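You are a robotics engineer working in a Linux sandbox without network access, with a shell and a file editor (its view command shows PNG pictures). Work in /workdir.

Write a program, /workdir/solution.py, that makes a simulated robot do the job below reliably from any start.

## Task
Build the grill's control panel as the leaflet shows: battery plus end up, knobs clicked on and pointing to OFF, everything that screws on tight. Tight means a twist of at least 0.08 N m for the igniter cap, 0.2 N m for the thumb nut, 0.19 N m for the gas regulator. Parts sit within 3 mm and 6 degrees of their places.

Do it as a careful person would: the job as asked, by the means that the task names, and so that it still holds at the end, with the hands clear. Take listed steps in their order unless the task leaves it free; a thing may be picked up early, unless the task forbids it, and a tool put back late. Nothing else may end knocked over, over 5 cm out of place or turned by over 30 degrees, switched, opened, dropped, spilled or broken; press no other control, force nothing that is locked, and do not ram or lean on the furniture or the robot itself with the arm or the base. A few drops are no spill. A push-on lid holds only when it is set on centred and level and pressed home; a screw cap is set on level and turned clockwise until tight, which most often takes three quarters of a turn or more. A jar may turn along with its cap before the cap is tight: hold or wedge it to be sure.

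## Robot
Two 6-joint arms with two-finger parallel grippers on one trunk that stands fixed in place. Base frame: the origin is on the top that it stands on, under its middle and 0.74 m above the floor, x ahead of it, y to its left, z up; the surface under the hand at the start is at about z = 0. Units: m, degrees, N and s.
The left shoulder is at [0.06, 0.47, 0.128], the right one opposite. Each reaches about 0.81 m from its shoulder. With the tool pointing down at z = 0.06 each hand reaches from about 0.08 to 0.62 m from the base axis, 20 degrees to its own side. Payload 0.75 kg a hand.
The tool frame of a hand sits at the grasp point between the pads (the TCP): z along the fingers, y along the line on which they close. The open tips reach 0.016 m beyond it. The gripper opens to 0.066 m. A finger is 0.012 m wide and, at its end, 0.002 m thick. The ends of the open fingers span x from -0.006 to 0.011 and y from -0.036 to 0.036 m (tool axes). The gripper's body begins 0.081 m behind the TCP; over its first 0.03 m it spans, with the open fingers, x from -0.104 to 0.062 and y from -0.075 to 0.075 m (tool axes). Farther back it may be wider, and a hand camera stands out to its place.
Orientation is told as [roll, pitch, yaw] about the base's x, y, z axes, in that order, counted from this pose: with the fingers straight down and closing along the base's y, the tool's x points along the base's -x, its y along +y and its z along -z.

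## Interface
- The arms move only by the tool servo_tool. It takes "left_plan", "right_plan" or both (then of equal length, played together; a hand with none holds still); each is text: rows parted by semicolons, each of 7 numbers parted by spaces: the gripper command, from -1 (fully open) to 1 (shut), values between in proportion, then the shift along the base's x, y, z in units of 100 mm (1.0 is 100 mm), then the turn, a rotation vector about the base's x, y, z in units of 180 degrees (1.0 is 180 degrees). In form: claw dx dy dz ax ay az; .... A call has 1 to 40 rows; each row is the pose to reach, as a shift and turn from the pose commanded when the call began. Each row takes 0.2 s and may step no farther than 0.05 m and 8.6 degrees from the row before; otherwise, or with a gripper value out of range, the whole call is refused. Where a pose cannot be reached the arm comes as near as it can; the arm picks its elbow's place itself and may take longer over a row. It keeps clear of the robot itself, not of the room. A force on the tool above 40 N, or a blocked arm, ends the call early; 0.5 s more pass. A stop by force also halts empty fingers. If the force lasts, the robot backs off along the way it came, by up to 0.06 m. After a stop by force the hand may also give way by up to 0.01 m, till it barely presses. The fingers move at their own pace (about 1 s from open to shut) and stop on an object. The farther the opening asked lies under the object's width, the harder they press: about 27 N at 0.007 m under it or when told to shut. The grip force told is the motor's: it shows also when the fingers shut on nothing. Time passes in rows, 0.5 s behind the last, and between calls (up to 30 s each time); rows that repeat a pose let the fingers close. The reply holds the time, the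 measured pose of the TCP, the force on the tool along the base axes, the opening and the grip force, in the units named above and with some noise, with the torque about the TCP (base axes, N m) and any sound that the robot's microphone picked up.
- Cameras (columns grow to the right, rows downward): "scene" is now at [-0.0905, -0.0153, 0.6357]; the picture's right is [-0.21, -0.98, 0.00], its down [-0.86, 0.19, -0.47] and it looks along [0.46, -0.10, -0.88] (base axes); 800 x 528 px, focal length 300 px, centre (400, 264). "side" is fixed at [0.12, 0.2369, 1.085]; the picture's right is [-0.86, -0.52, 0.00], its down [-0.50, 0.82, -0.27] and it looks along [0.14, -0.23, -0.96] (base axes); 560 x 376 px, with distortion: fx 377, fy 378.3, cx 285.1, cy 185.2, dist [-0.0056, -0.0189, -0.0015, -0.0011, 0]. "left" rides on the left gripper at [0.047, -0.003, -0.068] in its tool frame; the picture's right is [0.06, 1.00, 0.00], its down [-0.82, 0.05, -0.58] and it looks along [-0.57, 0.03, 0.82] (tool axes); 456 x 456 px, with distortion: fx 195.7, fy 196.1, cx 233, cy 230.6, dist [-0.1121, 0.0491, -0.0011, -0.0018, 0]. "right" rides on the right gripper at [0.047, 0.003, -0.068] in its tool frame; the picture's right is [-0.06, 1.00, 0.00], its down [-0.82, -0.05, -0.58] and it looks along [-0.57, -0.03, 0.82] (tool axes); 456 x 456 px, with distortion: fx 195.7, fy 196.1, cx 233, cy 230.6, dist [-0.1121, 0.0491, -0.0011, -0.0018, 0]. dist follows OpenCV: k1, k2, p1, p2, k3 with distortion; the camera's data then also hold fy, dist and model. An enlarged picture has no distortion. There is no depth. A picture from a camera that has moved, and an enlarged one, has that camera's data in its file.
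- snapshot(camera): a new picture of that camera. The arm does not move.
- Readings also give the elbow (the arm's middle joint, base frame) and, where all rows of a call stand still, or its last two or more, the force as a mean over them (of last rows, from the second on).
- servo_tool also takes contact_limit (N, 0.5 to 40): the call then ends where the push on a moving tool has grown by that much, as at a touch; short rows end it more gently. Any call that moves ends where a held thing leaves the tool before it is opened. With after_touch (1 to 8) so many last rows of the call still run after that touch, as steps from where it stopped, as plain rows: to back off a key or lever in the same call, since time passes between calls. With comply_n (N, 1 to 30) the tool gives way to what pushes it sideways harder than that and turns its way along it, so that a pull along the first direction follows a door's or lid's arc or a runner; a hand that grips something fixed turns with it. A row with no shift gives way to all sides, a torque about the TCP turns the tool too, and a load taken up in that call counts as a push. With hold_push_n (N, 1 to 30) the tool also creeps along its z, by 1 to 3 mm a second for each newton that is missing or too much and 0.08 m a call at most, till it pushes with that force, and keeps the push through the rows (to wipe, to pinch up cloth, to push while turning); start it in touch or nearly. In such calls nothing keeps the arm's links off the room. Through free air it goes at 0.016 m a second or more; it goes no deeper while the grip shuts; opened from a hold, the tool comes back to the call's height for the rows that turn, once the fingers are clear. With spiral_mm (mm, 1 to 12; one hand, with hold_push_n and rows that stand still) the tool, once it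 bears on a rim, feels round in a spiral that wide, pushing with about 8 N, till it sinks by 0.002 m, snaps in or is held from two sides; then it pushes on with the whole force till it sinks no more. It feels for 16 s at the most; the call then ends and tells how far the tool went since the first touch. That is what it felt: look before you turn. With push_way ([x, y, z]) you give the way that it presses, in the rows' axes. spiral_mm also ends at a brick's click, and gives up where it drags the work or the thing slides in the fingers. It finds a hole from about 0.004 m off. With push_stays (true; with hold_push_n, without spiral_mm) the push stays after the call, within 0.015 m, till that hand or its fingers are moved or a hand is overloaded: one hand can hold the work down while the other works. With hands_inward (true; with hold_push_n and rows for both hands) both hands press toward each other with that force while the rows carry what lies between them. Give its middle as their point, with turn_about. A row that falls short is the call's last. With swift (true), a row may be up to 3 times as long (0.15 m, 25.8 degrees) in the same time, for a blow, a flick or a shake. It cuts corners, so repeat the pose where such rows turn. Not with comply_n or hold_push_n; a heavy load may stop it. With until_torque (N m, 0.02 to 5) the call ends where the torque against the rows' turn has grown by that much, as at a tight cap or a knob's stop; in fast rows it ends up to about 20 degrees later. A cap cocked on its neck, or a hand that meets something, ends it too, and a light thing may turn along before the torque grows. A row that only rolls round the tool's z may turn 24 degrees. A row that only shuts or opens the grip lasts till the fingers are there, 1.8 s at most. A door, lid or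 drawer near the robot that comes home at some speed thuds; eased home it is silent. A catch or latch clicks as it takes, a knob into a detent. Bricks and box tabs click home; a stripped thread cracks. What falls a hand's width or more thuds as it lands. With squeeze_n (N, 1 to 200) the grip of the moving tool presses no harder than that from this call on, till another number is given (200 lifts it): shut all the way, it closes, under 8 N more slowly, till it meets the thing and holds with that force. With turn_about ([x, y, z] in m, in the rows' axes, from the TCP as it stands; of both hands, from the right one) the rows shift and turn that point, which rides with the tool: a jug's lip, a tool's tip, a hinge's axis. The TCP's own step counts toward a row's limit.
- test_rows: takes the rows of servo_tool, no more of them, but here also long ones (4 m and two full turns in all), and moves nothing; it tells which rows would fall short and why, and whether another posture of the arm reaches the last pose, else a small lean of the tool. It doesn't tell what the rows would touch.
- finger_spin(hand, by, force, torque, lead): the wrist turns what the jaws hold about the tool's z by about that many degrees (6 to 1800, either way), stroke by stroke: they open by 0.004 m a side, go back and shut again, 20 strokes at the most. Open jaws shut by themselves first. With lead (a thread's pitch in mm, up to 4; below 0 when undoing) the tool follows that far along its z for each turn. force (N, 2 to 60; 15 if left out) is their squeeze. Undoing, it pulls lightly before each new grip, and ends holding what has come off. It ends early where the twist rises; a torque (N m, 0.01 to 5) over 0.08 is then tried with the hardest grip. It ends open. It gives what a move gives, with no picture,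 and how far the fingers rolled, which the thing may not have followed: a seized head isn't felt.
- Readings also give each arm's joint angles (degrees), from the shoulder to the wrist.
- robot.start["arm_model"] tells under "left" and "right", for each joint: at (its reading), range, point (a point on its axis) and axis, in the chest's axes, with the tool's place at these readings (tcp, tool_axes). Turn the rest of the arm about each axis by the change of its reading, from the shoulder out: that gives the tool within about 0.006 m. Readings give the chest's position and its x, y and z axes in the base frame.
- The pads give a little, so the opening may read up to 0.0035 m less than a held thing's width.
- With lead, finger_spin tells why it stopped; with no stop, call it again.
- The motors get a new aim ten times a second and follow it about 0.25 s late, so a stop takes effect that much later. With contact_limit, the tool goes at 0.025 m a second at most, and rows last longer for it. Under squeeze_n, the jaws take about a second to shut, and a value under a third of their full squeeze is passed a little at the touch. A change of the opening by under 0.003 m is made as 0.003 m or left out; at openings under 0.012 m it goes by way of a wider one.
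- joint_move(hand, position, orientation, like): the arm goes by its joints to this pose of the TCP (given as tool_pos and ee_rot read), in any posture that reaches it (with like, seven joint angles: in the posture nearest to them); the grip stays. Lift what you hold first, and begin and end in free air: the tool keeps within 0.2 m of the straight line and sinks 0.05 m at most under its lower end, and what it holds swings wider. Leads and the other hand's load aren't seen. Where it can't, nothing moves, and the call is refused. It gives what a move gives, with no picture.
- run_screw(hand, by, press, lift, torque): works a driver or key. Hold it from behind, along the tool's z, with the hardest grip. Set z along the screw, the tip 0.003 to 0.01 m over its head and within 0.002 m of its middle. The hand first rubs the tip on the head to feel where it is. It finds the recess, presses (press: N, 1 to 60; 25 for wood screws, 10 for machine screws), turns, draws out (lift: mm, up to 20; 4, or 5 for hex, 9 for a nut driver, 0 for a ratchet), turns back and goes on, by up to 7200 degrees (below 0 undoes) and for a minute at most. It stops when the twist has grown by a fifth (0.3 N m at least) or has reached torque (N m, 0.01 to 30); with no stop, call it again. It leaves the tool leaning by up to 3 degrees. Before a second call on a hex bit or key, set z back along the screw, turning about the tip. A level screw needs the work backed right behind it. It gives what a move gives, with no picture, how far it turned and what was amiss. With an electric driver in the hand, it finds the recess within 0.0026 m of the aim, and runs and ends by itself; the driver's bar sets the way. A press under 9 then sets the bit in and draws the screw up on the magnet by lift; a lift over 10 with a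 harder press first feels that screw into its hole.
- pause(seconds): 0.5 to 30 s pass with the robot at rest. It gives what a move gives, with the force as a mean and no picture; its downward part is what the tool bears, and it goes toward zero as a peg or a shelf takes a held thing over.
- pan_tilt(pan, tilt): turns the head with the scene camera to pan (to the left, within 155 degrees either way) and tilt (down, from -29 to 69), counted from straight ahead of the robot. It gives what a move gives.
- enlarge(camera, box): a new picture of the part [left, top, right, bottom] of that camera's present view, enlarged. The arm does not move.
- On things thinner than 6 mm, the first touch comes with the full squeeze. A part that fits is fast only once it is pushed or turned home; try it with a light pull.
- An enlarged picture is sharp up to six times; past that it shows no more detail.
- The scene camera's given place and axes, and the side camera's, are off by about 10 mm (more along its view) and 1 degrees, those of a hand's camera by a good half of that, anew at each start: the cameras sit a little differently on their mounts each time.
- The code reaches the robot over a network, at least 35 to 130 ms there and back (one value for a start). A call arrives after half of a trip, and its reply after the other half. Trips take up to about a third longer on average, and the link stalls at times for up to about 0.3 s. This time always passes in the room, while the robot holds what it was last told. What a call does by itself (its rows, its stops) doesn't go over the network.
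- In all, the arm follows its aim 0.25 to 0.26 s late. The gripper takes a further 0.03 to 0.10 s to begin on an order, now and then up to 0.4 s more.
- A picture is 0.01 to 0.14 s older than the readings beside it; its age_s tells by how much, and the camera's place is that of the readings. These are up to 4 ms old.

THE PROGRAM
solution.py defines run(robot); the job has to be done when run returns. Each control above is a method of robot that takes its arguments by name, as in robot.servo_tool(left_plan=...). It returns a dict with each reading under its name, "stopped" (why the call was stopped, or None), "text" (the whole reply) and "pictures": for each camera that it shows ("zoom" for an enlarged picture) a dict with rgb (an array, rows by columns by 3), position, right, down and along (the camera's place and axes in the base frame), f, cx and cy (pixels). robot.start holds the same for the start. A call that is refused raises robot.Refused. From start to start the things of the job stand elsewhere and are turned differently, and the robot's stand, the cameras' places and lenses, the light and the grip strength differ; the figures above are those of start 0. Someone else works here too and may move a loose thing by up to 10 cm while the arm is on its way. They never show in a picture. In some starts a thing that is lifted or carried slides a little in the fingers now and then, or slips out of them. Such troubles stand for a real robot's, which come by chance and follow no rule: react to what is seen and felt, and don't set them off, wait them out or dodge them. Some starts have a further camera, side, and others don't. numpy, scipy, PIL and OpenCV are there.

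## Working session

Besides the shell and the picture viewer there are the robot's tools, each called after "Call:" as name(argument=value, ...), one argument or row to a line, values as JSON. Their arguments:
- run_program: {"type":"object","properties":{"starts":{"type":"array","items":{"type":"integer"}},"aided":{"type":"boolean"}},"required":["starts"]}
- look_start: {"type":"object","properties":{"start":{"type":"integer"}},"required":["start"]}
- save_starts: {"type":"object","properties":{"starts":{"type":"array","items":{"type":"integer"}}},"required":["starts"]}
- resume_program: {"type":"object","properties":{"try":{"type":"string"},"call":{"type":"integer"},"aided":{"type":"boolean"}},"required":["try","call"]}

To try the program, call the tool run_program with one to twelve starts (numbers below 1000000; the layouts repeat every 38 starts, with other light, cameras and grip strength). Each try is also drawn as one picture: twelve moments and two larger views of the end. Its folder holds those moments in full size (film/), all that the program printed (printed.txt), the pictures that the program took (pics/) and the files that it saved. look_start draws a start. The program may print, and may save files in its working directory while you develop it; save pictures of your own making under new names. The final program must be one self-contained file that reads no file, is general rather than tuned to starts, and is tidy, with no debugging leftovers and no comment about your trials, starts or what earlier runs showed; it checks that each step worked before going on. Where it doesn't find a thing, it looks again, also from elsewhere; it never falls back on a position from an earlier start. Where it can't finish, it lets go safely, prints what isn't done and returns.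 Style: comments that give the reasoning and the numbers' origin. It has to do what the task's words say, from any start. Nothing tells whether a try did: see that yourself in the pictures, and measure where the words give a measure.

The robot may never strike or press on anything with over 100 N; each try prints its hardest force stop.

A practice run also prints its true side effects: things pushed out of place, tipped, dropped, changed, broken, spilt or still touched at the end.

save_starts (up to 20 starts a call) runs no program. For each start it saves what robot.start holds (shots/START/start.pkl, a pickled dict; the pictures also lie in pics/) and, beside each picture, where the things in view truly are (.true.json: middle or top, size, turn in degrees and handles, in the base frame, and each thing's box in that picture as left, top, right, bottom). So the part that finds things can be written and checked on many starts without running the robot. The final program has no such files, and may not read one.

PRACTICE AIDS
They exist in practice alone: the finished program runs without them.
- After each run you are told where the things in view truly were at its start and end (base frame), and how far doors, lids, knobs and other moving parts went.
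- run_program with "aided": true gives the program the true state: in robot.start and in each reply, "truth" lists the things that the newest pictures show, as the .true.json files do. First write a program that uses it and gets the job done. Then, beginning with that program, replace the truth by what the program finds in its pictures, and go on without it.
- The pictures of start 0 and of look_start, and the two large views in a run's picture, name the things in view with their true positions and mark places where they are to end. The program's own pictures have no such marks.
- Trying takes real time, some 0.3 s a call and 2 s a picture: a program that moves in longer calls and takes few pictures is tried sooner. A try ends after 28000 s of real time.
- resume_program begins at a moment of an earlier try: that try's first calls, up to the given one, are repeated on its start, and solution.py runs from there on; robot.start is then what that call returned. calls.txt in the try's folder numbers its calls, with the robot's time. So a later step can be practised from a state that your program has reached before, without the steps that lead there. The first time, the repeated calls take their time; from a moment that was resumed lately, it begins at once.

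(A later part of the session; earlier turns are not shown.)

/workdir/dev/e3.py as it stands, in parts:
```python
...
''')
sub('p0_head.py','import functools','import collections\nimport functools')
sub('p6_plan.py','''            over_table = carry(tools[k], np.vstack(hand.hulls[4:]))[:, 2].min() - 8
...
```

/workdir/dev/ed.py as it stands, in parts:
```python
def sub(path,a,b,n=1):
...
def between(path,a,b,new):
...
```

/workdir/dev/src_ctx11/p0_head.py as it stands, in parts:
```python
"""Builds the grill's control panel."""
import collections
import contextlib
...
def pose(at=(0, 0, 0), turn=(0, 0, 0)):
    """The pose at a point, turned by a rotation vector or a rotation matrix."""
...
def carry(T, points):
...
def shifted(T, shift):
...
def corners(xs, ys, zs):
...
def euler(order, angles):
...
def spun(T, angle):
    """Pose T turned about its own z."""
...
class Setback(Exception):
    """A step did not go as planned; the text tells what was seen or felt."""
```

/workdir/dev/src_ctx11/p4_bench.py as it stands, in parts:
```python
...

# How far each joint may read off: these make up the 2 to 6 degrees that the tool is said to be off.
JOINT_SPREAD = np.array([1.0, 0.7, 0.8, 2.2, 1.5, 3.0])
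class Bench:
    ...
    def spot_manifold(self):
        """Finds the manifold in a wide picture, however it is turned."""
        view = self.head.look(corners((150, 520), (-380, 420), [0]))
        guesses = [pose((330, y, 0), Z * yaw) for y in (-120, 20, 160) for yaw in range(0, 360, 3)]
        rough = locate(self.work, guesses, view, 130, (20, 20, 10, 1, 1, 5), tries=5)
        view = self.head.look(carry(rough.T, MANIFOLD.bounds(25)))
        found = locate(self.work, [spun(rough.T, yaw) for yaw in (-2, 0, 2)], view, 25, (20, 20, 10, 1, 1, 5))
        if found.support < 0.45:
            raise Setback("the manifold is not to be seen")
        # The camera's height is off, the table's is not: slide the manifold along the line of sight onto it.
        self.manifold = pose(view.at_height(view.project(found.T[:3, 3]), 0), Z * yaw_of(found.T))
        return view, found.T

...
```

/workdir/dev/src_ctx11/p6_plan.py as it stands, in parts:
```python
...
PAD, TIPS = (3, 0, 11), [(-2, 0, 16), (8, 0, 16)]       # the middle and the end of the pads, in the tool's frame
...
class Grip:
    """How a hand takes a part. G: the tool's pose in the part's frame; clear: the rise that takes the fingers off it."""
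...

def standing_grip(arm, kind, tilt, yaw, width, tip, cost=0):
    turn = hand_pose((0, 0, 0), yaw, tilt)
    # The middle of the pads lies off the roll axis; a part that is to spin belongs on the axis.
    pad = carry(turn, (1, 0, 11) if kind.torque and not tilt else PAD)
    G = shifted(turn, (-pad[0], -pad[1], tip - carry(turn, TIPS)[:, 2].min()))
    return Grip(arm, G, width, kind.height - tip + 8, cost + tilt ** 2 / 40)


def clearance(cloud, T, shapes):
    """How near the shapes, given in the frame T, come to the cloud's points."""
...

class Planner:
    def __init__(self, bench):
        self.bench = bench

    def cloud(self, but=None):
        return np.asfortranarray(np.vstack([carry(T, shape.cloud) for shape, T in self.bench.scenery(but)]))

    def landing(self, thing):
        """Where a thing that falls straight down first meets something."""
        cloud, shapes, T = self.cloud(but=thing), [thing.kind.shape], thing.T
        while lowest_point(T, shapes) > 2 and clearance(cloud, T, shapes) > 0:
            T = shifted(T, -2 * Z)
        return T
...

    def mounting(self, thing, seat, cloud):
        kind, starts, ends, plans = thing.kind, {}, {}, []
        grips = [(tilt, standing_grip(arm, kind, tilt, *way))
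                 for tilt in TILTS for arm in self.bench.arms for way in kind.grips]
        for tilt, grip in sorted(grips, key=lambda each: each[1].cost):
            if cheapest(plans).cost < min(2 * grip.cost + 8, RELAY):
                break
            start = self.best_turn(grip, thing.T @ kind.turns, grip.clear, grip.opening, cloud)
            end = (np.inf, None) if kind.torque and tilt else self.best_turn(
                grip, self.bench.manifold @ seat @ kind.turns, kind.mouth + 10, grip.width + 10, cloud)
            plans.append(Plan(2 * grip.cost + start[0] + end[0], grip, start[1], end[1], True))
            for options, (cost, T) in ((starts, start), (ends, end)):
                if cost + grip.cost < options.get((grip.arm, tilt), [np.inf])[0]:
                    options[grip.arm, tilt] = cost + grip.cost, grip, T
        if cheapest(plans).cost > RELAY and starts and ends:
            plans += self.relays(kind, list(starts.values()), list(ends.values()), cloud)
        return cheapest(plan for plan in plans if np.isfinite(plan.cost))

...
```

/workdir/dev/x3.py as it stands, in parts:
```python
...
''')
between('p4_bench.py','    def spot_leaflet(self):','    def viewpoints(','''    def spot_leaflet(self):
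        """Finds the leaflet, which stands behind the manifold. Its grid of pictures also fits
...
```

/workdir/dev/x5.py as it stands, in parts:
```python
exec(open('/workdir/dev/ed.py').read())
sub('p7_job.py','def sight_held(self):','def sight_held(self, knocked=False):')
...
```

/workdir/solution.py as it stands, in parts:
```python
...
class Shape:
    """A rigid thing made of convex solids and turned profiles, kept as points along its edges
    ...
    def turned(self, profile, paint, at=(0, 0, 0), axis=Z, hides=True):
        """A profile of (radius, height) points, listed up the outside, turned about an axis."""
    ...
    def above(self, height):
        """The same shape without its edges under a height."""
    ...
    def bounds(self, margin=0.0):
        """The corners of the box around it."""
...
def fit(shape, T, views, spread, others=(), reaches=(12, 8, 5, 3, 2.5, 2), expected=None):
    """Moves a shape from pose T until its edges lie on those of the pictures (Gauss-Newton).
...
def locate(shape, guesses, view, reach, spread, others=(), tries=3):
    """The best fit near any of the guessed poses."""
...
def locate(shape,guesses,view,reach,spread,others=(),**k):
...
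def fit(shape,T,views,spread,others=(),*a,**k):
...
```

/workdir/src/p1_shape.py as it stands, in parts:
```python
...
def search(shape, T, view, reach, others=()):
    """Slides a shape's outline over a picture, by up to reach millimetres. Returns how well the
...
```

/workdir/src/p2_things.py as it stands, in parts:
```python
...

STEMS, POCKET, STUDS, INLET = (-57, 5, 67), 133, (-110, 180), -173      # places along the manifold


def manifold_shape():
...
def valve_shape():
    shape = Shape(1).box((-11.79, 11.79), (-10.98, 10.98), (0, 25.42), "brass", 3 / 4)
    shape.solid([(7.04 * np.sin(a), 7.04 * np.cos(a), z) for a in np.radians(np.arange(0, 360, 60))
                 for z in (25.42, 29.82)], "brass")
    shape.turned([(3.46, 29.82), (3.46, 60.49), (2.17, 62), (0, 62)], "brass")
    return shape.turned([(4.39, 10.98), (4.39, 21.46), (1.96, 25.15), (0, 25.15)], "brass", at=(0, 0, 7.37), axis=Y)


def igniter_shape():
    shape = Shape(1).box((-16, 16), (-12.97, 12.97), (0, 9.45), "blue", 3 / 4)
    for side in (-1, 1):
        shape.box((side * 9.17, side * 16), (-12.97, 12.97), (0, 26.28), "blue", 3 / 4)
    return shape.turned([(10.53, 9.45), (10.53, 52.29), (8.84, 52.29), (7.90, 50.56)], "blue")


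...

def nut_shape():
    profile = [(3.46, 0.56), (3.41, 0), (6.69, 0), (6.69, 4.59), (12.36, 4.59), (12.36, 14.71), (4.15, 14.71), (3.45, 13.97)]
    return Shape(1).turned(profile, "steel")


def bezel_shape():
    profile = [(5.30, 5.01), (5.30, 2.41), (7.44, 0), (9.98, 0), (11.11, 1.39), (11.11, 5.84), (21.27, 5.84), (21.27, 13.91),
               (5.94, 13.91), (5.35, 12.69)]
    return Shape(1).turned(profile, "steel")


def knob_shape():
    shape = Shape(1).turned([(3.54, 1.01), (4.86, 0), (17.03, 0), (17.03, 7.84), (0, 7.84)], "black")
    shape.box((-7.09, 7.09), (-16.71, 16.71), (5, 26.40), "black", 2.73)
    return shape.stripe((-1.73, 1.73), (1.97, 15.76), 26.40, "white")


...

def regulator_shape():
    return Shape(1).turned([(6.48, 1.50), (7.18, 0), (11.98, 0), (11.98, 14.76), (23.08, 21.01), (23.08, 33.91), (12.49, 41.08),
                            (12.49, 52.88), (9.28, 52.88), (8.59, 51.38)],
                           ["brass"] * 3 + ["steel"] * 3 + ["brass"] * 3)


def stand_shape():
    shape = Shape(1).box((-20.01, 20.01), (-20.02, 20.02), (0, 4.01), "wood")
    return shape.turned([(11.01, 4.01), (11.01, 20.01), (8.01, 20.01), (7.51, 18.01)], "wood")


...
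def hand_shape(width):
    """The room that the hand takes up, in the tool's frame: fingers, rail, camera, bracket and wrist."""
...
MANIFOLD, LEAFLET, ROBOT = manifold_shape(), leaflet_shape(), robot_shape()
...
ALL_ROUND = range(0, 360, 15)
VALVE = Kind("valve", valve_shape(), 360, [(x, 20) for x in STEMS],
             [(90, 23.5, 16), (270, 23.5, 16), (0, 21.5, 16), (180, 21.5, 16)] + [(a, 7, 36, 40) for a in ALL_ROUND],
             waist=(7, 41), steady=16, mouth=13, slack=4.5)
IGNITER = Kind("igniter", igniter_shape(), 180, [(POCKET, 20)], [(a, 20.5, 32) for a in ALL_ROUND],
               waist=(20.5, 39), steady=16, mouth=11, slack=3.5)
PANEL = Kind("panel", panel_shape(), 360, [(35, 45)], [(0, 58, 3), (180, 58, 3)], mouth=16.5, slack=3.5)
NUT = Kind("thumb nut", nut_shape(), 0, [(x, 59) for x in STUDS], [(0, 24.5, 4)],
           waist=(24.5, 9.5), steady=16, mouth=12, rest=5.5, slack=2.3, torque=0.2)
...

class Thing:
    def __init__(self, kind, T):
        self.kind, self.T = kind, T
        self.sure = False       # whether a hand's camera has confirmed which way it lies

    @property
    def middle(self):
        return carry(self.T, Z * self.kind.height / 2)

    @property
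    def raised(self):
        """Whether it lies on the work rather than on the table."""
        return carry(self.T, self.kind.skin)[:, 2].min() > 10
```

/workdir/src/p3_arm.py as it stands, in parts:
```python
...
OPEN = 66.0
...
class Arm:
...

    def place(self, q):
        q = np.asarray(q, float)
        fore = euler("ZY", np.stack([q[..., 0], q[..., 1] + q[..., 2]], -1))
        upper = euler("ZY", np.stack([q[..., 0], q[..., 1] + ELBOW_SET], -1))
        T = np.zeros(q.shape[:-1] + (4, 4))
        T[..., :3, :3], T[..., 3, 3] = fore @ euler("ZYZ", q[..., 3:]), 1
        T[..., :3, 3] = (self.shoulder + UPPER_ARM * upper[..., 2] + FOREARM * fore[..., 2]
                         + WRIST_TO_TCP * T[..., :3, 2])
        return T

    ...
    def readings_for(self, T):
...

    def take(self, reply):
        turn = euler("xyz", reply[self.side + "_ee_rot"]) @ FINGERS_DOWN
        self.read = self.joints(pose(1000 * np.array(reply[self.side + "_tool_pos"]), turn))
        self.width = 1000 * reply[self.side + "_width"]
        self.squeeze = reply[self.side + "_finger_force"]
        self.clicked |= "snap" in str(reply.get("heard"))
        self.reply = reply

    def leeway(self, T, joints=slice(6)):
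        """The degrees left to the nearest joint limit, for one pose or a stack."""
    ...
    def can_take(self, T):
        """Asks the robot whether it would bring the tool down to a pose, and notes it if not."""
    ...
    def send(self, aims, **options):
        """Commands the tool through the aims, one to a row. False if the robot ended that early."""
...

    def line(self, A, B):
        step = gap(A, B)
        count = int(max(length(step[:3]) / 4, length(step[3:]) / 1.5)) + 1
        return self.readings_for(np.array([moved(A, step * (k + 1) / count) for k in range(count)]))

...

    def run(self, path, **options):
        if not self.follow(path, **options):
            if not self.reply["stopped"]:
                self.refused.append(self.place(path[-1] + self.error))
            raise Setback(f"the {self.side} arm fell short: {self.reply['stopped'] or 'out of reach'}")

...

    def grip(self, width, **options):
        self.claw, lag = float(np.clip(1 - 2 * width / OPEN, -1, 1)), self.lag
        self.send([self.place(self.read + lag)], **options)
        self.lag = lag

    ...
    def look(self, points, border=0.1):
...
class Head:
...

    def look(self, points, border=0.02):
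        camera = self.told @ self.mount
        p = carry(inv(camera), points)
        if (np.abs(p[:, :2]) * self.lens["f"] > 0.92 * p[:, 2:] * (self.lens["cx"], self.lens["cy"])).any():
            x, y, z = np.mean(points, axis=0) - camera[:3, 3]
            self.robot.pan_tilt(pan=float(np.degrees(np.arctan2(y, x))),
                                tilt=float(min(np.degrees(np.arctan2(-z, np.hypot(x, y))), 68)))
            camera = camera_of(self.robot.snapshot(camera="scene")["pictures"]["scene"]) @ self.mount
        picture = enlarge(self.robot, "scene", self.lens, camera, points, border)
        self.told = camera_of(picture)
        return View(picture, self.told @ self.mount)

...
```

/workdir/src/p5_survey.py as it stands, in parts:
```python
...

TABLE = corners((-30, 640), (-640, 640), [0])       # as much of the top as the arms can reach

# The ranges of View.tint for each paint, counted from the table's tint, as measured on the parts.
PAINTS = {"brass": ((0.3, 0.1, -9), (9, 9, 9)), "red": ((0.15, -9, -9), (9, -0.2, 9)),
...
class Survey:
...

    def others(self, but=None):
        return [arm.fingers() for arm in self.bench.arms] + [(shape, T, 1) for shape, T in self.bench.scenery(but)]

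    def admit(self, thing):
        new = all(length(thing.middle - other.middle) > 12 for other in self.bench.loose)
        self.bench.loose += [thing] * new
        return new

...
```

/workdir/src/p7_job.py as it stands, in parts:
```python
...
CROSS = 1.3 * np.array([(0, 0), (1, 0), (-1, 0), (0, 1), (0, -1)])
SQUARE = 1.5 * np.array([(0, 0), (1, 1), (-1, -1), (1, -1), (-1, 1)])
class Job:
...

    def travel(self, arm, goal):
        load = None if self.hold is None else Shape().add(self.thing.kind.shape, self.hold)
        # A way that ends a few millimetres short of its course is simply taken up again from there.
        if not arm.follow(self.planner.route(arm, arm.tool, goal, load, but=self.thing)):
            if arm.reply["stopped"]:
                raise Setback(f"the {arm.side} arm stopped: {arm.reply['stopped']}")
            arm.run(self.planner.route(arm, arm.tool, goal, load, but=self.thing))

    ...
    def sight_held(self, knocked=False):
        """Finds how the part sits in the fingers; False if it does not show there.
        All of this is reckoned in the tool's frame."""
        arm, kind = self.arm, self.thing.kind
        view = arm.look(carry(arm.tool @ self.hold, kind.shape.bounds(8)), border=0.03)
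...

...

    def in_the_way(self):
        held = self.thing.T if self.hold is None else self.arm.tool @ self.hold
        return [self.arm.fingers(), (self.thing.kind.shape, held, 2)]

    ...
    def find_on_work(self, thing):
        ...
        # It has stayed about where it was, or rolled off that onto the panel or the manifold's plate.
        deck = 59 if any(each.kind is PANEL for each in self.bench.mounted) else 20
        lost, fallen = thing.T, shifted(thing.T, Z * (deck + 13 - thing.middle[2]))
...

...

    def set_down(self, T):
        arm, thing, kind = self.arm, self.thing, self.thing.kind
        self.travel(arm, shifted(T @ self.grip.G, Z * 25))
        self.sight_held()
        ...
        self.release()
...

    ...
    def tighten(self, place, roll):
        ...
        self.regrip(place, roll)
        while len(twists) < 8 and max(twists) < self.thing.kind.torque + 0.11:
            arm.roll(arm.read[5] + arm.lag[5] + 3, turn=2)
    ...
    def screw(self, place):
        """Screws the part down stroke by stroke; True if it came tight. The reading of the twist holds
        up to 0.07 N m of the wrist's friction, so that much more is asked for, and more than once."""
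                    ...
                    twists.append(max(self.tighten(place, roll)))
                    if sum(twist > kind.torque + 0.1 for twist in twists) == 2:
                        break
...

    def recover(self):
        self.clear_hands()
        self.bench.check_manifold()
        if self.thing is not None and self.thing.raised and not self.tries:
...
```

```bash
cd /workdir; cat > dev/t76.py <<'E'
import glob,re,collections,numpy as np
for f in sorted(glob.glob('/workdir/runs/04[019]*/log.txt')+glob.glob('/workdir/runs/05*/log.txt')):
    D=collections.defaultdict(list); out=[]; tw=[]
    for l in open(f):
        m=re.search(r'PICK (.*?) (left|right)',l)
        if m: side=m[2]; tw=[]
        m=re.search(r'roll True .* tq (\S+)',l)
        if m: D[side].append(float(m[1]))
        m=re.search(r'tighten \[([^\]]*)\]',l)
        if m: tw.append(max(map(float,m[1].split(','))))
        m=re.search(r'MOUNTED (thumb nut|igniter cap|regulator)',l)
        if m: out.append(f"{m[1][-3:]}{side[0]}:"+'/'.join(f'{x:.2f}'[1:] for x in tw))
    print(f.split('/')[-2][:3]+f.split('/')[-2][9:],{k[0]:f'{np.mean(v):.3f}±{np.std(v):.2f}' for k,v in D.items()},*out)
E
python3 dev/t76.py | cut -c1-230; grep -A3 -m2 "tighten" runs/049_start90/log.txt | cut -c1-200 | grep tighten
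```

```text
04010 {'l': '0.030±0.05', 'r': '0.034±0.03'} nutl:.31/.31 nutr:.04/.08/.08/.05/.05/.04/.07/.06/.08/.10/.26/.28/.33/.38 capr:.21/.23 torl:.31/.35
04011 {'l': '0.024±0.03', 'r': '0.026±0.02'} nutl:.05/.10/.06/.10/.05/.29/.31/.31 nutr:.33/.38 capr:.26/.28 torl:.15/.35/.36
04012 {'l': '0.062±0.03', 'r': '0.033±0.03'} nutl:.30/.26/.35/.39 nutr:.06/.09/.07/.09/.10/.02/.09/.06/.11/.11/.37/.27/.37 capr:.26/.20 torl:.33/.35
04013 {'l': '0.050±0.02', 'r': '0.033±0.03'} nutl:.31/.21/.35 nutr:.33/.38 capr:.25/.23 torl:.30/.31
04014 {'l': '0.056±0.02', 'r': '0.046±0.03'} nutl:.26/.31/.30/.24/.40 nutr:.22/.31/.23/.24/.32 capr:.19/.27 torl:.35/.30
04015 {'l': '0.053±0.04', 'r': '0.036±0.02'} nutl:.29/.38/.35 nutr:.26/.31/.31 capl:.20/.22 torl:.30/.33
0410 {'l': '0.040±0.03', 'r': '0.034±0.03'} nutl:.27/.25/.33/.32 nutr:.06/.03/.07/.09/.07/.06/.10/.11/.10/.05/.11/.22/.34/.29/.28 capr:.19/.22 torl:.34/.34
0411 {'l': '0.034±0.03', 'r': '0.037±0.05'} nutl:.21/.31/.32 nutr:.25/.27/.38/.31 capr:.35/.31 torl:.30/.32
04116 {'l': '0.031±0.04', 'r': '0.023±0.03'} nutl:.17/.31/.25/.29/.41 nutr:.26/.26/.32/.40 capr:.22/.24 torl:.35/.33
04117 {'l': '0.054±0.03', 'r': '0.010±0.02'} nutl:.25/.32/.33 nutr:.33/.29/.35 capr:.40/.31 torl:.34/.38
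04118 {'l': '0.038±0.05', 'r': '0.043±0.03'} nutl:.31/.31 nutr:.29/.33/.38 capl:.20/.32 torl:.37/.33
04119 {'l': '0.039±0.03', 'r': '-0.002±0.02'} nutl:.31/.31 nutr:.29/.30/.35/.30/.31 capr:.26/.28 torl:.42/.38
0413 {'l': '0.036±0.04', 'r': '0.020±0.02'} nutl:.21/.31/.37 nutr:.31/.36 capr:.20/.25 torl:.35/.34
0415 {'l': '0.033±0.03', 'r': '0.029±0.03'} nutl:.34/.33 nutr:.35/.43 capr:.40/.29 torl:.30/.32
0417 {'l': '0.038±0.03', 'r': '0.042±0.03'} nutl:.31/.40 nutr:.26/.32/.26/.29/.39 capr:.33/.19 torl:.33/.31
04976 {'l': '0.042±0.03', 'r': '0.033±0.04'} nutl:.28/.38/.32 nutr:.25/.29/.37/.32 capr:.20/.30 torl:.30/.35
04977 {'l': '0.044±0.02', 'r': '0.048±0.03'} nutl:.24/.36/.33 nutr:.25/.32/.25/.24/.36 capr:.36/.26 torl:.40/.36
04978 {'l': '0.043±0.03', 'r': '0.026±0.03'} nutl:.29/.32/.34 nutr:.28/.36/.30/.29/.36 capr:.27/.31 torl:.31/.34
04979 {'l': '0.062±0.04', 'r': '0.041±0.02'} nutl:.32/.34 nutr:.15/.32/.31 capr:.36/.28 torl:.33/.31
04990 {'l': '0.052±0.04', 'r': '0.018±0.03'} nutl:.32/.27/.31 nutr:.20/.36/.38 capr:.34/.24 torl:.31/.31
04991 {'l': '0.045±0.04', 'r': '0.027±0.02'} nutl:.28/.34/.33 nutr:.23/.35/.31 capl:.21/.20 torl:.32/.32
04992 {'l': '0.046±0.03', 'r': '0.035±0.03'} nutl:.26/.31/.31 nutr:.31/.35 capr:.26/.28 torl:.30/.36
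04993 {'l': '0.050±0.03', 'r': '0.043±0.03'} nutl:.33/.34 nutr:.14/.36/.31 capr:.45/.33 torl:.33/.30
04994 {'l': '0.020±0.03', 'r': '0.041±0.02'} nutl:.35/.31 nutr:.33/.36 capl:.40/.25 torl:.35/.37
04995 {'l': '0.036±0.02', 'r': '0.033±0.03'} nutl:.31/.37 nutr:.34/.34 capr:.27/.28 torl:.36/.33
05081 {'l': '0.062±0.02', 'r': '0.038±0.03'} nutl:.34/.32 nutr:.32/.30/.34 capr:.26/.24 torl:.30/.30
05082 {'l': '0.044±0.04', 'r': '0.018±0.03'} nutl:.22/.33/.29/.32 nutr:.18/.33/.31 capr:.30/.28 torl:.31/.31
05083 {'l': '0.036±0.02', 'r': '0.048±0.02'} nutl:.29/.32/.37 nutr:.27/.36/.27/.29/.37 capr:.27/.22 torl:.31/.32
05084 {'l': '0.033±0.02', 'r': '0.018±0.03'} nutl:.30/.36/.26/.36 nutr:.28/.37/.34 capr:.29/.19 torl:.37/.40
05089 {'l': '0.049±0.03', 'r': '0.032±0.04'} nutl:.27/.29/.32/.35 nutr:.27/.27/.38/.32 capr:.29/.22 torl:.31/.32
05091 {'l': '0.039±0.05', 'r': '0.044±0.02'} nutl:.31/.33 nutr:.25/.38/.35 capl:.25/.29 torl:.33/.31
[361]   tighten [0.0, 0.25, 0.27, 0.32] w 23.0 walk [-1.8  0.1] TRUE [-110.   -1.   66.] foot 59 yaw 22 tilt 0
[377]   tighten [0.0, 0.24, 0.23, 0.18, 0.15, 0.1, 0.19, 0.27] w 23.4 walk [-1.5 -2.5] TRUE [-110.   -1.   66.] foot 59 yaw 20 tilt 0
```

```bash
cd /workdir; echo '{}' > dev/cfg.json; awk 'length>120{print FILENAME":"FNR": "$0}' src/p*.py; python3 -m pyflakes --version 2>&1 | head -1; python3 -m pycodestyle --version 2>&1 | head -1; cat dev/build.py
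```

```text
src/p2_things.py:73:     profile = [(3.46, 0.56), (3.41, 0), (6.69, 0), (6.69, 4.59), (12.36, 4.59), (12.36, 14.71), (4.15, 14.71), (3.45, 13.97)]
src/p2_things.py:78:     profile = [(5.30, 5.01), (5.30, 2.41), (7.44, 0), (9.98, 0), (11.11, 1.39), (11.11, 5.84), (21.27, 5.84), (21.27, 13.91),
src/p2_things.py:100:     return Shape(1).turned([(6.48, 1.50), (7.18, 0), (11.98, 0), (11.98, 14.76), (23.08, 21.01), (23.08, 33.91), (12.49, 41.08),
src/p2_things.py:197:         """Whether pose T is in a seat: a little inside the task's 3 mm and 6 degrees, where a picture tells that well."""
src/p2_things.py:215: BATTERY = Kind("battery", battery_shape(), 0, [(POCKET, 30)], [(0, 14, 43)], waist=(14, 30), mouth=42.5, slack=12, onto=IGNITER)
src/p3_arm.py:215:         return self.readings_for(poses) if self.leeway(poses).min() > self.leeway(np.array([A, B])).min().clip(max=6) - 1 else path
src/p3_arm.py:243:         self.run(np.vstack([self.line(self.tool, self.place(above + self.error)), np.linspace(above, goal, 8)]), stride=5)
src/p5_survey.py:169:                     patches.append((pixel * cv2.distanceTransform(blob.astype(np.uint8), cv2.DIST_L2, 3).max(), at, view, blob))
src/p6_plan.py:22:     """How a hand takes a part. G: the tool's pose in the part's frame; clear: the rise that takes the fingers off it."""
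src/p6_plan.py:62:     return np.where((leeway > 2) & (room > -20), 60 / np.maximum(leeway, 2) + np.maximum(0, 12 - room) ** 2 / 15, np.inf)
src/p6_plan.py:176:         """Grips square to a part's axis, however it lies: (G, spare opening, cost, lean, the level line to turn it about)."""
src/p6_plan.py:206:                     grips = [Grip(arm, G, kind.waist[0], max(kind.height, 2 * kind.radius), 0, spare) for arm in self.bench.arms]
src/p7_job.py:135:         fits = [fit(host.kind.shape.above(42), shifted(work @ host.T, (*aside, 0)), [view], (1.5, 1.5, 0.7, 0.3, 0.3, 0.3),
src/p7_job.py:165:             leaning = [place @ pose(Z * 8, euler("Z", yaw) @ X * lean) for yaw in range(0, 360, 45) for lean in (12, 24)]
src/p7_job.py:178:         if arm.leeway(T) < 1 or clearance(self.planner.cloud(), T, [hand_shape(round(OPEN))]) < 12 or not arm.can_take(T):
src/p7_job.py:282:             tool = shifted(tool, -Z * min(carry(tool @ self.hold, kind.skin)[:, 2].min(), carry(tool, TIPS)[:, 2].min()))
python3.13: No module named pyflakes
python3.13: No module named pycodestyle
# usage: build.py [experiment.py]  -> solution.py
import sys,glob
src=''.join(open(f).read() for f in sorted(glob.glob('/workdir/src/p*.py')))
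for f in sys.argv[1:]: src+='\n\n'+open(f).read()
open('/workdir/solution.py','w').write(src); compile(src,'solution.py','exec'); print(len(src.splitlines()),'lines')
```

```bash
cd /workdir; cp -r src dev/src_ctx12a; cat > /tmp/e.py <<'E'
exec(open('/workdir/dev/ed.py').read())
sub('p0_head.py','''"""Builds the grill's control panel."""
''','''"""Builds the grill's control panel in the leaflet's order: three valves, the igniter, the front panel,
two thumb nuts, three bezels, three knobs, the battery, its cap and the gas regulator.

The seats leave about 1 mm of play, while arms and cameras are off by several. So all things are known
as shapes that are fitted to enlarged pictures, and what counts is measured within one hand's camera:

  Bench    finds the manifold and, from looks at it, the faults of both arms and of the cameras.
  Survey   finds the loose parts, standing or fallen.
  Planner  chooses hand, grip and way; it hands parts over by the table and sets fallen ones upright.
  Job      takes a part, sees how it sits in the fingers, sees its seat, lowers it in by feel, fastens it
           until the twist or the click tells that it is fast, and looks at the result. After any setback
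           it puts down what it holds, takes stock anew and tries that step again.
"""
''')
f='p2_things.py'
between(f,'def nut_shape','def knob_shape','''def nut_shape():
    return Shape(1).turned([(3.46, 0.56), (3.41, 0), (6.69, 0), (6.69, 4.59), (12.36, 4.59), (12.36, 14.71),
                            (4.15, 14.71), (3.45, 13.97)], "steel")


def bezel_shape():
    return Shape(1).turned([(5.30, 5.01), (5.30, 2.41), (7.44, 0), (9.98, 0), (11.11, 1.39), (11.11, 5.84),
                            (21.27, 5.84), (21.27, 13.91), (5.94, 13.91), (5.35, 12.69)], "steel")


''')
between(f,'def regulator_shape','def stand_shape','''def regulator_shape():
    return Shape(1).turned([(6.48, 1.50), (7.18, 0), (11.98, 0), (11.98, 14.76), (23.08, 21.01), (23.08, 33.91),
                            (12.49, 41.08), (12.49, 52.88), (9.28, 52.88), (8.59, 51.38)],
                           ["brass"] * 3 + ["steel"] * 3 + ["brass"] * 3)


''')
sub(f,'''def stand_shape():
''','''def stand_shape():
    """The wooden holder is no part of the panel; it only has to be known to be left alone."""
''')
sub(f,'10.98), (0, 25.42), "brass", 3 / 4)','10.98), (0, 25.42), "brass", 0.75)')
sub(f,'"blue", 3 / 4)','"blue", 0.75)',2)
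sub(f,'''"""Whether pose T is in a seat: a little inside the task's 3 mm and 6 degrees, where a picture tells that well."""''',
 '''"""Whether pose T is in a seat, by the task's 3 mm and 6 degrees or a little less."""''')
sub(f,'''[(0, 14, 43)], waist=(14, 30), mouth=42.5''','''[(0, 14, 43)],
               waist=(14, 30), mouth=42.5''')
sub(f,'''STEMS, POCKET, STUDS, INLET = (-57, 5, 67), 133, (-110, 180), -173      # places along the manifold
''','''STEMS, POCKET, STUDS, INLET = (-57, 5, 67), 133, (-110, 180), -173      # places along the manifold
PLATE, DECK = 20, 59        # heights of the manifold's plate and of the mounted panel's face
''')
sub(f,'[(x, 20) for x in STEMS]','[(x, PLATE) for x in STEMS]')
sub(f,'[(POCKET, 20)]','[(POCKET, PLATE)]')
sub(f,'[(x, 59) for x in STUDS]','[(x, DECK) for x in STUDS]')
sub(f,'''class Thing:
    def''','''class Thing:
    """One part, and its pose as last known."""

    def''')
f='p3_arm.py'
sub(f,'''        return self.readings_for(poses) if self.leeway(poses).min() > self.leeway(np.array([A, B])).min().clip(max=6) - 1 else path
''','''        least = min(self.leeway(A), self.leeway(B), 6) - 1
        return self.readings_for(poses) if self.leeway(poses).min() > least else path
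''')
sub(f,'''        self.run(np.vstack([self.line(self.tool, self.place(above + self.error)), np.linspace(above, goal, 8)]), stride=5)
''','''        up = self.line(self.tool, self.place(above + self.error))
        self.run(np.vstack([up, np.linspace(above, goal, 8)]), stride=5)
''')
sub(f,'''    def place(self, q):
''','''    def place(self, q):
        """The tool's pose for joint angles."""
''')
sub(f,'''    def take(self, reply):
''','''    def take(self, reply):
        """Takes in the readings of a reply."""
''')
sub(f,'''    def line(self, A, B):
''','''    def line(self, A, B):
        """Joint readings along the straight way between two poses."""
''')
sub(f,'''    def run(self, path, **options):
''','''    def run(self, path, **options):
        """Like follow, but anything short of the whole way is a setback."""
''')
sub(f,'''    def grip(self, width, **options):
        self.claw, lag = float(np.clip(1 - 2 * width / OPEN, -1, 1)), self.lag
        self.send([self.place(self.read + lag)], **options)
''','''    def grip(self, width):
        self.claw, lag = float(np.clip(1 - 2 * width / OPEN, -1, 1)), self.lag
        self.send([self.place(self.read + lag)])
''')
sub(f,'''    def look(self, points, border=0.02):
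''','''    def look(self, points, border=0.02):
        """An enlarged picture of the points; the head turns to them if they are out of its view."""
''')
f='p5_survey.py'
sub(f,'''                    patches.append((pixel * cv2.distanceTransform(blob.astype(np.uint8), cv2.DIST_L2, 3).max(), at, view, blob))
''','''                    thickness = pixel * cv2.distanceTransform(blob.astype(np.uint8), cv2.DIST_L2, 3).max()
                    patches.append((thickness, at, view, blob))
''')
sub(f,'''    def others(self, but=None):
''','''    def others(self, but=None):
        """All that may hide a part from a camera, as (shape, pose, margin)."""
''')
sub(f,'''    def admit(self, thing):
''','''    def admit(self, thing):
        """Takes a thing into the list, unless one is known at its place."""
''')
f='p6_plan.py'
sub(f,'''    """How a hand takes a part. G: the tool's pose in the part's frame; clear: the rise that takes the fingers off it."""
''','''    """How a hand takes a part.
    G: the tool's pose in the part's frame; clear: the rise that takes the fingers off it."""
''')
sub(f,'''    return np.where((leeway > 2) & (room > -20), 60 / np.maximum(leeway, 2) + np.maximum(0, 12 - room) ** 2 / 15, np.inf)
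''','''    cost = 60 / np.maximum(leeway, 2) + np.maximum(0, 12 - room) ** 2 / 15
    return np.where((leeway > 2) & (room > -20), cost, np.inf)
''')
sub(f,'''        """Grips square to a part's axis, however it lies: (G, spare opening, cost, lean, the level line to turn it about)."""
''','''        """Grips square to a part's axis, however it lies:
        (G, spare opening, cost, lean, the level line to turn it about)."""
''')
sub(f,'''                    grips = [Grip(arm, G, kind.waist[0], max(kind.height, 2 * kind.radius), 0, spare) for arm in self.bench.arms]
''','''                    clear = max(kind.height, 2 * kind.radius)
                    grips = [Grip(arm, G, kind.waist[0], clear, 0, spare) for arm in self.bench.arms]
''')
sub(f,'''def standing_grip(arm, kind, tilt, yaw, width, tip, cost=0):
''','''def standing_grip(arm, kind, tilt, yaw, width, tip, cost=0):
    """One of a kind's grips on a part that stands, with the hand tilted to reach it."""
''')
sub(f,'''class Planner:
    def''','''class Planner:
    """Costs have no unit; they are scaled so that a grip with the hand tilted by 20 degrees, one with
    6 degrees left to a joint's limit and one with 4 mm of room around the fingers each cost 10."""

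    def''')
sub(f,'''    def cloud(self, but=None):
''','''    def cloud(self, but=None):
        """Points all over everything that stands about."""
''')
sub(f,'''    def mounting(self, thing, seat, cloud):
''','''    def mounting(self, thing, seat, cloud):
        """The cheapest plan for a part that stands: one grip to its seat, or the first of two."""
''')
f='p7_job.py'
sub(f,'''        fits = [fit(host.kind.shape.above(42), shifted(work @ host.T, (*aside, 0)), [view], (1.5, 1.5, 0.7, 0.3, 0.3, 0.3),
                    self.in_the_way() + others, (8, 5, 3, 2), work @ host.T) for aside in (*CROSS, *SQUARE[1:])]
        found = max(fits, key=lambda each: each.support)
        top = carry(found.T if found.support > 0.5 else work @ host.T, Z * host.kind.height)
''','''        shape, expected = host.kind.shape.above(DECK - PLATE + 3), work @ host.T
        fits = [fit(shape, shifted(expected, (*aside, 0)), [view], (1.5, 1.5, 0.7, 0.3, 0.3, 0.3),
                    self.in_the_way() + others, (8, 5, 3, 2), expected) for aside in (*CROSS, *SQUARE[1:])]
        found = max(fits, key=lambda each: each.support)
        top = carry(found.T if found.support > 0.5 else expected, Z * host.kind.height)
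''')
sub(f,'''            leaning = [place @ pose(Z * 8, euler("Z", yaw) @ X * lean) for yaw in range(0, 360, 45) for lean in (12, 24)]
''','''            leaning = [place @ pose(Z * 8, euler("Z", yaw) @ X * lean)
                       for yaw in range(0, 360, 45) for lean in (12, 24)]
''')
sub(f,'''        if arm.leeway(T) < 1 or clearance(self.planner.cloud(), T, [hand_shape(round(OPEN))]) < 12 or not arm.can_take(T):
''','''        room = clearance(self.planner.cloud(), T, [hand_shape(round(OPEN))])
        if arm.leeway(T) < 1 or room < 12 or not arm.can_take(T):
''')
sub(f,'''            tool = shifted(tool, -Z * min(carry(tool @ self.hold, kind.skin)[:, 2].min(), carry(tool, TIPS)[:, 2].min()))
''','''            tool = shifted(tool, -Z * carry(tool, np.vstack([carry(self.hold, kind.skin), TIPS]))[:, 2].min())
''')
sub(f,'deck = 59 if any(each.kind is PANEL for each in self.bench.mounted) else 20','deck = DECK if any(each.kind is PANEL for each in self.bench.mounted) else PLATE')
sub(f,'''    def travel(self, arm, goal):
''','''    def travel(self, arm, goal):
        """Takes a hand, with what it holds, up and over to a pose."""
''')
sub(f,'''    def in_the_way(self):
''','''    def in_the_way(self):
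        """The fingers and the part, which hide some of the work from the hand's camera."""
''')
sub(f,'''    def set_down(self, T):
''','''    def set_down(self, T):
        """Puts the part on the table at pose T and looks how it has come to rest."""
''')
sub(f,'''    def recover(self):
''','''    def recover(self):
        """After a setback: frees the hands and finds everything anew."""
''')
sub(f,'''        while len(twists) < 8 and max(twists) < self.thing.kind.torque + 0.11:''','''        while len(twists) < 8 and max(twists) < self.thing.kind.torque + 0.15:''')
between(f,'''        """Screws the part down stroke by stroke''','''        arm, kind = self.arm''','''        """Screws the part down stroke by stroke; True if it came tight. The reading of the twist holds up to
        0.07 N m of the wrist's friction and some noise, so twice that is aimed at on top, and more than once.
        The fingers slip on a thumb nut's facets at about that twist, so they try from several sides."""
''')
sub(f,'if sum(twist > kind.torque + 0.1 for twist in twists) == 2:','if sum(twist > kind.torque + 0.13 for twist in twists) == 2:')
f='p4_bench.py'
between(f,'''        """Finds the manifold in a wide picture''','''        # The camera's height is off''','''        """Finds the manifold, however it is turned: between the arms, or else anywhere on the table."""
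        for area, xs, ys in ((corners((150, 520), (-380, 420), [0]), [330], (-120, 20, 160)),
                             (TABLE, (200, 330, 460), range(-300, 301, 150))):
            guesses = [pose((x, y, 0), Z * yaw) for x in xs for y in ys for yaw in range(0, 360, 3)]
            rough = locate(self.work, guesses, self.head.look(area), 130, (20, 20, 10, 1, 1, 5), tries=5)
            view = self.head.look(carry(rough.T, MANIFOLD.bounds(25)))
            found = locate(self.work, [spun(rough.T, yaw) for yaw in (-2, 0, 2)], view, 25, (20, 20, 10, 1, 1, 5))
            if found.support > 0.45:
                break
        else:
            raise Setback("the manifold is not to be seen")
''')
sub('p5_survey.py','''TABLE = corners((-30, 640), (-640, 640), [0])       # as much of the top as the arms can reach

''','')
sub(f,'''# How far each joint may read off''','''TABLE = corners((-30, 640), (-640, 640), [0])       # as much of the top as the arms can reach

# How far each joint may read off''')
E
python3 /tmp/e.py; awk 'length>120{print FILENAME":"FNR": "$0}' src/p*.py; python3 dev/build.py; cat > dev/lint.py <<'E'
import ast,re,collections
s=open('/workdir/solution.py').read(); t=ast.parse(s)
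words=collections.Counter(re.findall(r'[A-Za-z_]\w*',s))
for n in ast.walk(t):
    if isinstance(n,(ast.FunctionDef,ast.ClassDef)):
        if words[n.name]<2: print('unused',n.name)
    if isinstance(n,ast.FunctionDef):
        st={x.id for x in ast.walk(n) if isinstance(x,ast.Name) and isinstance(x.ctx,ast.Store)}|{a.arg for a in n.args.args}
        ld={x.id for x in ast.walk(n) if isinstance(x,ast.Name) and isinstance(x.ctx,ast.Load)}
        if st-ld-{'_','self'}: print(n.name,st-ld-{'_','self'})
for n in t.body:
    if isinstance(n,ast.Assign):
        for x in ast.walk(n):
            if isinstance(x,ast.Name) and isinstance(x.ctx,ast.Store) and words[x.id]<2: print('unused',x.id)
at=collections.Counter((x.attr,type(x.ctx).__name__) for x in ast.walk(t) if isinstance(x,ast.Attribute))
print('never read',[a for a,c in at if c=='Store' and not at[a,'Load']])
E
python3 dev/lint.py; grep -n "grip(.*=" src/p*.py | head; grep -n "hides=" src/p*.py
```

```text
2201 lines
blobs {'count'}
never read ['squeeze']
src/p6_plan.py:30:def standing_grip(arm, kind, tilt, yaw, width, tip, cost=0):
src/p1_shape.py:65:    def turned(self, profile, paint, at=(0, 0, 0), axis=Z, hides=True):
```

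```bash
cd /workdir && ls && cat dev/cfg.json && wc -l src/*.py solution.py && python3 dev/lint.py 2>&1 | tail -30
```

```text
dev
pics
runs
shots
solution.py
src
start0
{}
   110 src/p0_head.py
   350 src/p1_shape.py
   241 src/p2_things.py
   329 src/p3_arm.py
   125 src/p4_bench.py
   199 src/p5_survey.py
   260 src/p6_plan.py
   587 src/p7_job.py
  2201 solution.py
  4402 total
blobs {'count'}
never read ['squeeze']
```

```bash
cd /workdir && grep -n "count" src/p5*.py; grep -n "squeeze" src/*.py dev/h.py; grep -n "hides" src/*.py
```

```text
7:# The ranges of View.tint for each paint, counted from the table's tint, as measured on the parts.
15:    """How well the colours in the picture agree with the shape's (0 to 1); each paint counts alike."""
44:    count, labels, stats, _ = cv2.connectedComponentsWithStats(odd)
79:    return ((2 * found.support - 1) * np.sqrt(found.count * paint_match(view, kind.shape, found.T, wood, others))
112:        return [kind for kind in LEAFLET_ORDER if known.count(kind) < len(kind.seats)]
src/p3_arm.py:115:        self.squeeze = reply[self.side + "_finger_force"]
dev/h.py:82:      lambda s,r,t,p:(' picked w',s.arm.width,'F',s.arm.squeeze,'hold-nominal',gap(inv(p.grip.G),s.hold)) if r else (' replan',t.T[:3,3],'tilt',float(tilt_of(t.T)),_rel()))
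src/p1_shape.py:9:    (to fit it to a picture), points on its faces (for its colours) and planes (for what it hides)."""
src/p1_shape.py:34:        """A convex solid that hides what is behind it and shows no edges of its own."""
src/p1_shape.py:65:    def turned(self, profile, paint, at=(0, 0, 0), axis=Z, hides=True):
src/p1_shape.py:90:                if hides:
src/p1_shape.py:166:    def hides(self, eye, points, margin=-0.25):
src/p1_shape.py:241:        index = index[~shape.hides(carry(inv(T), eye), points[index])]
src/p1_shape.py:244:            index = index[~other.hides(carry(back, eye), carry(back, world[index]), margin)]
src/p3_arm.py:63:        # At rest the arm points a little outward, where it hides nothing from the head's camera.
src/p3_arm.py:282:        """The fingers as something that hides what is behind them."""
```

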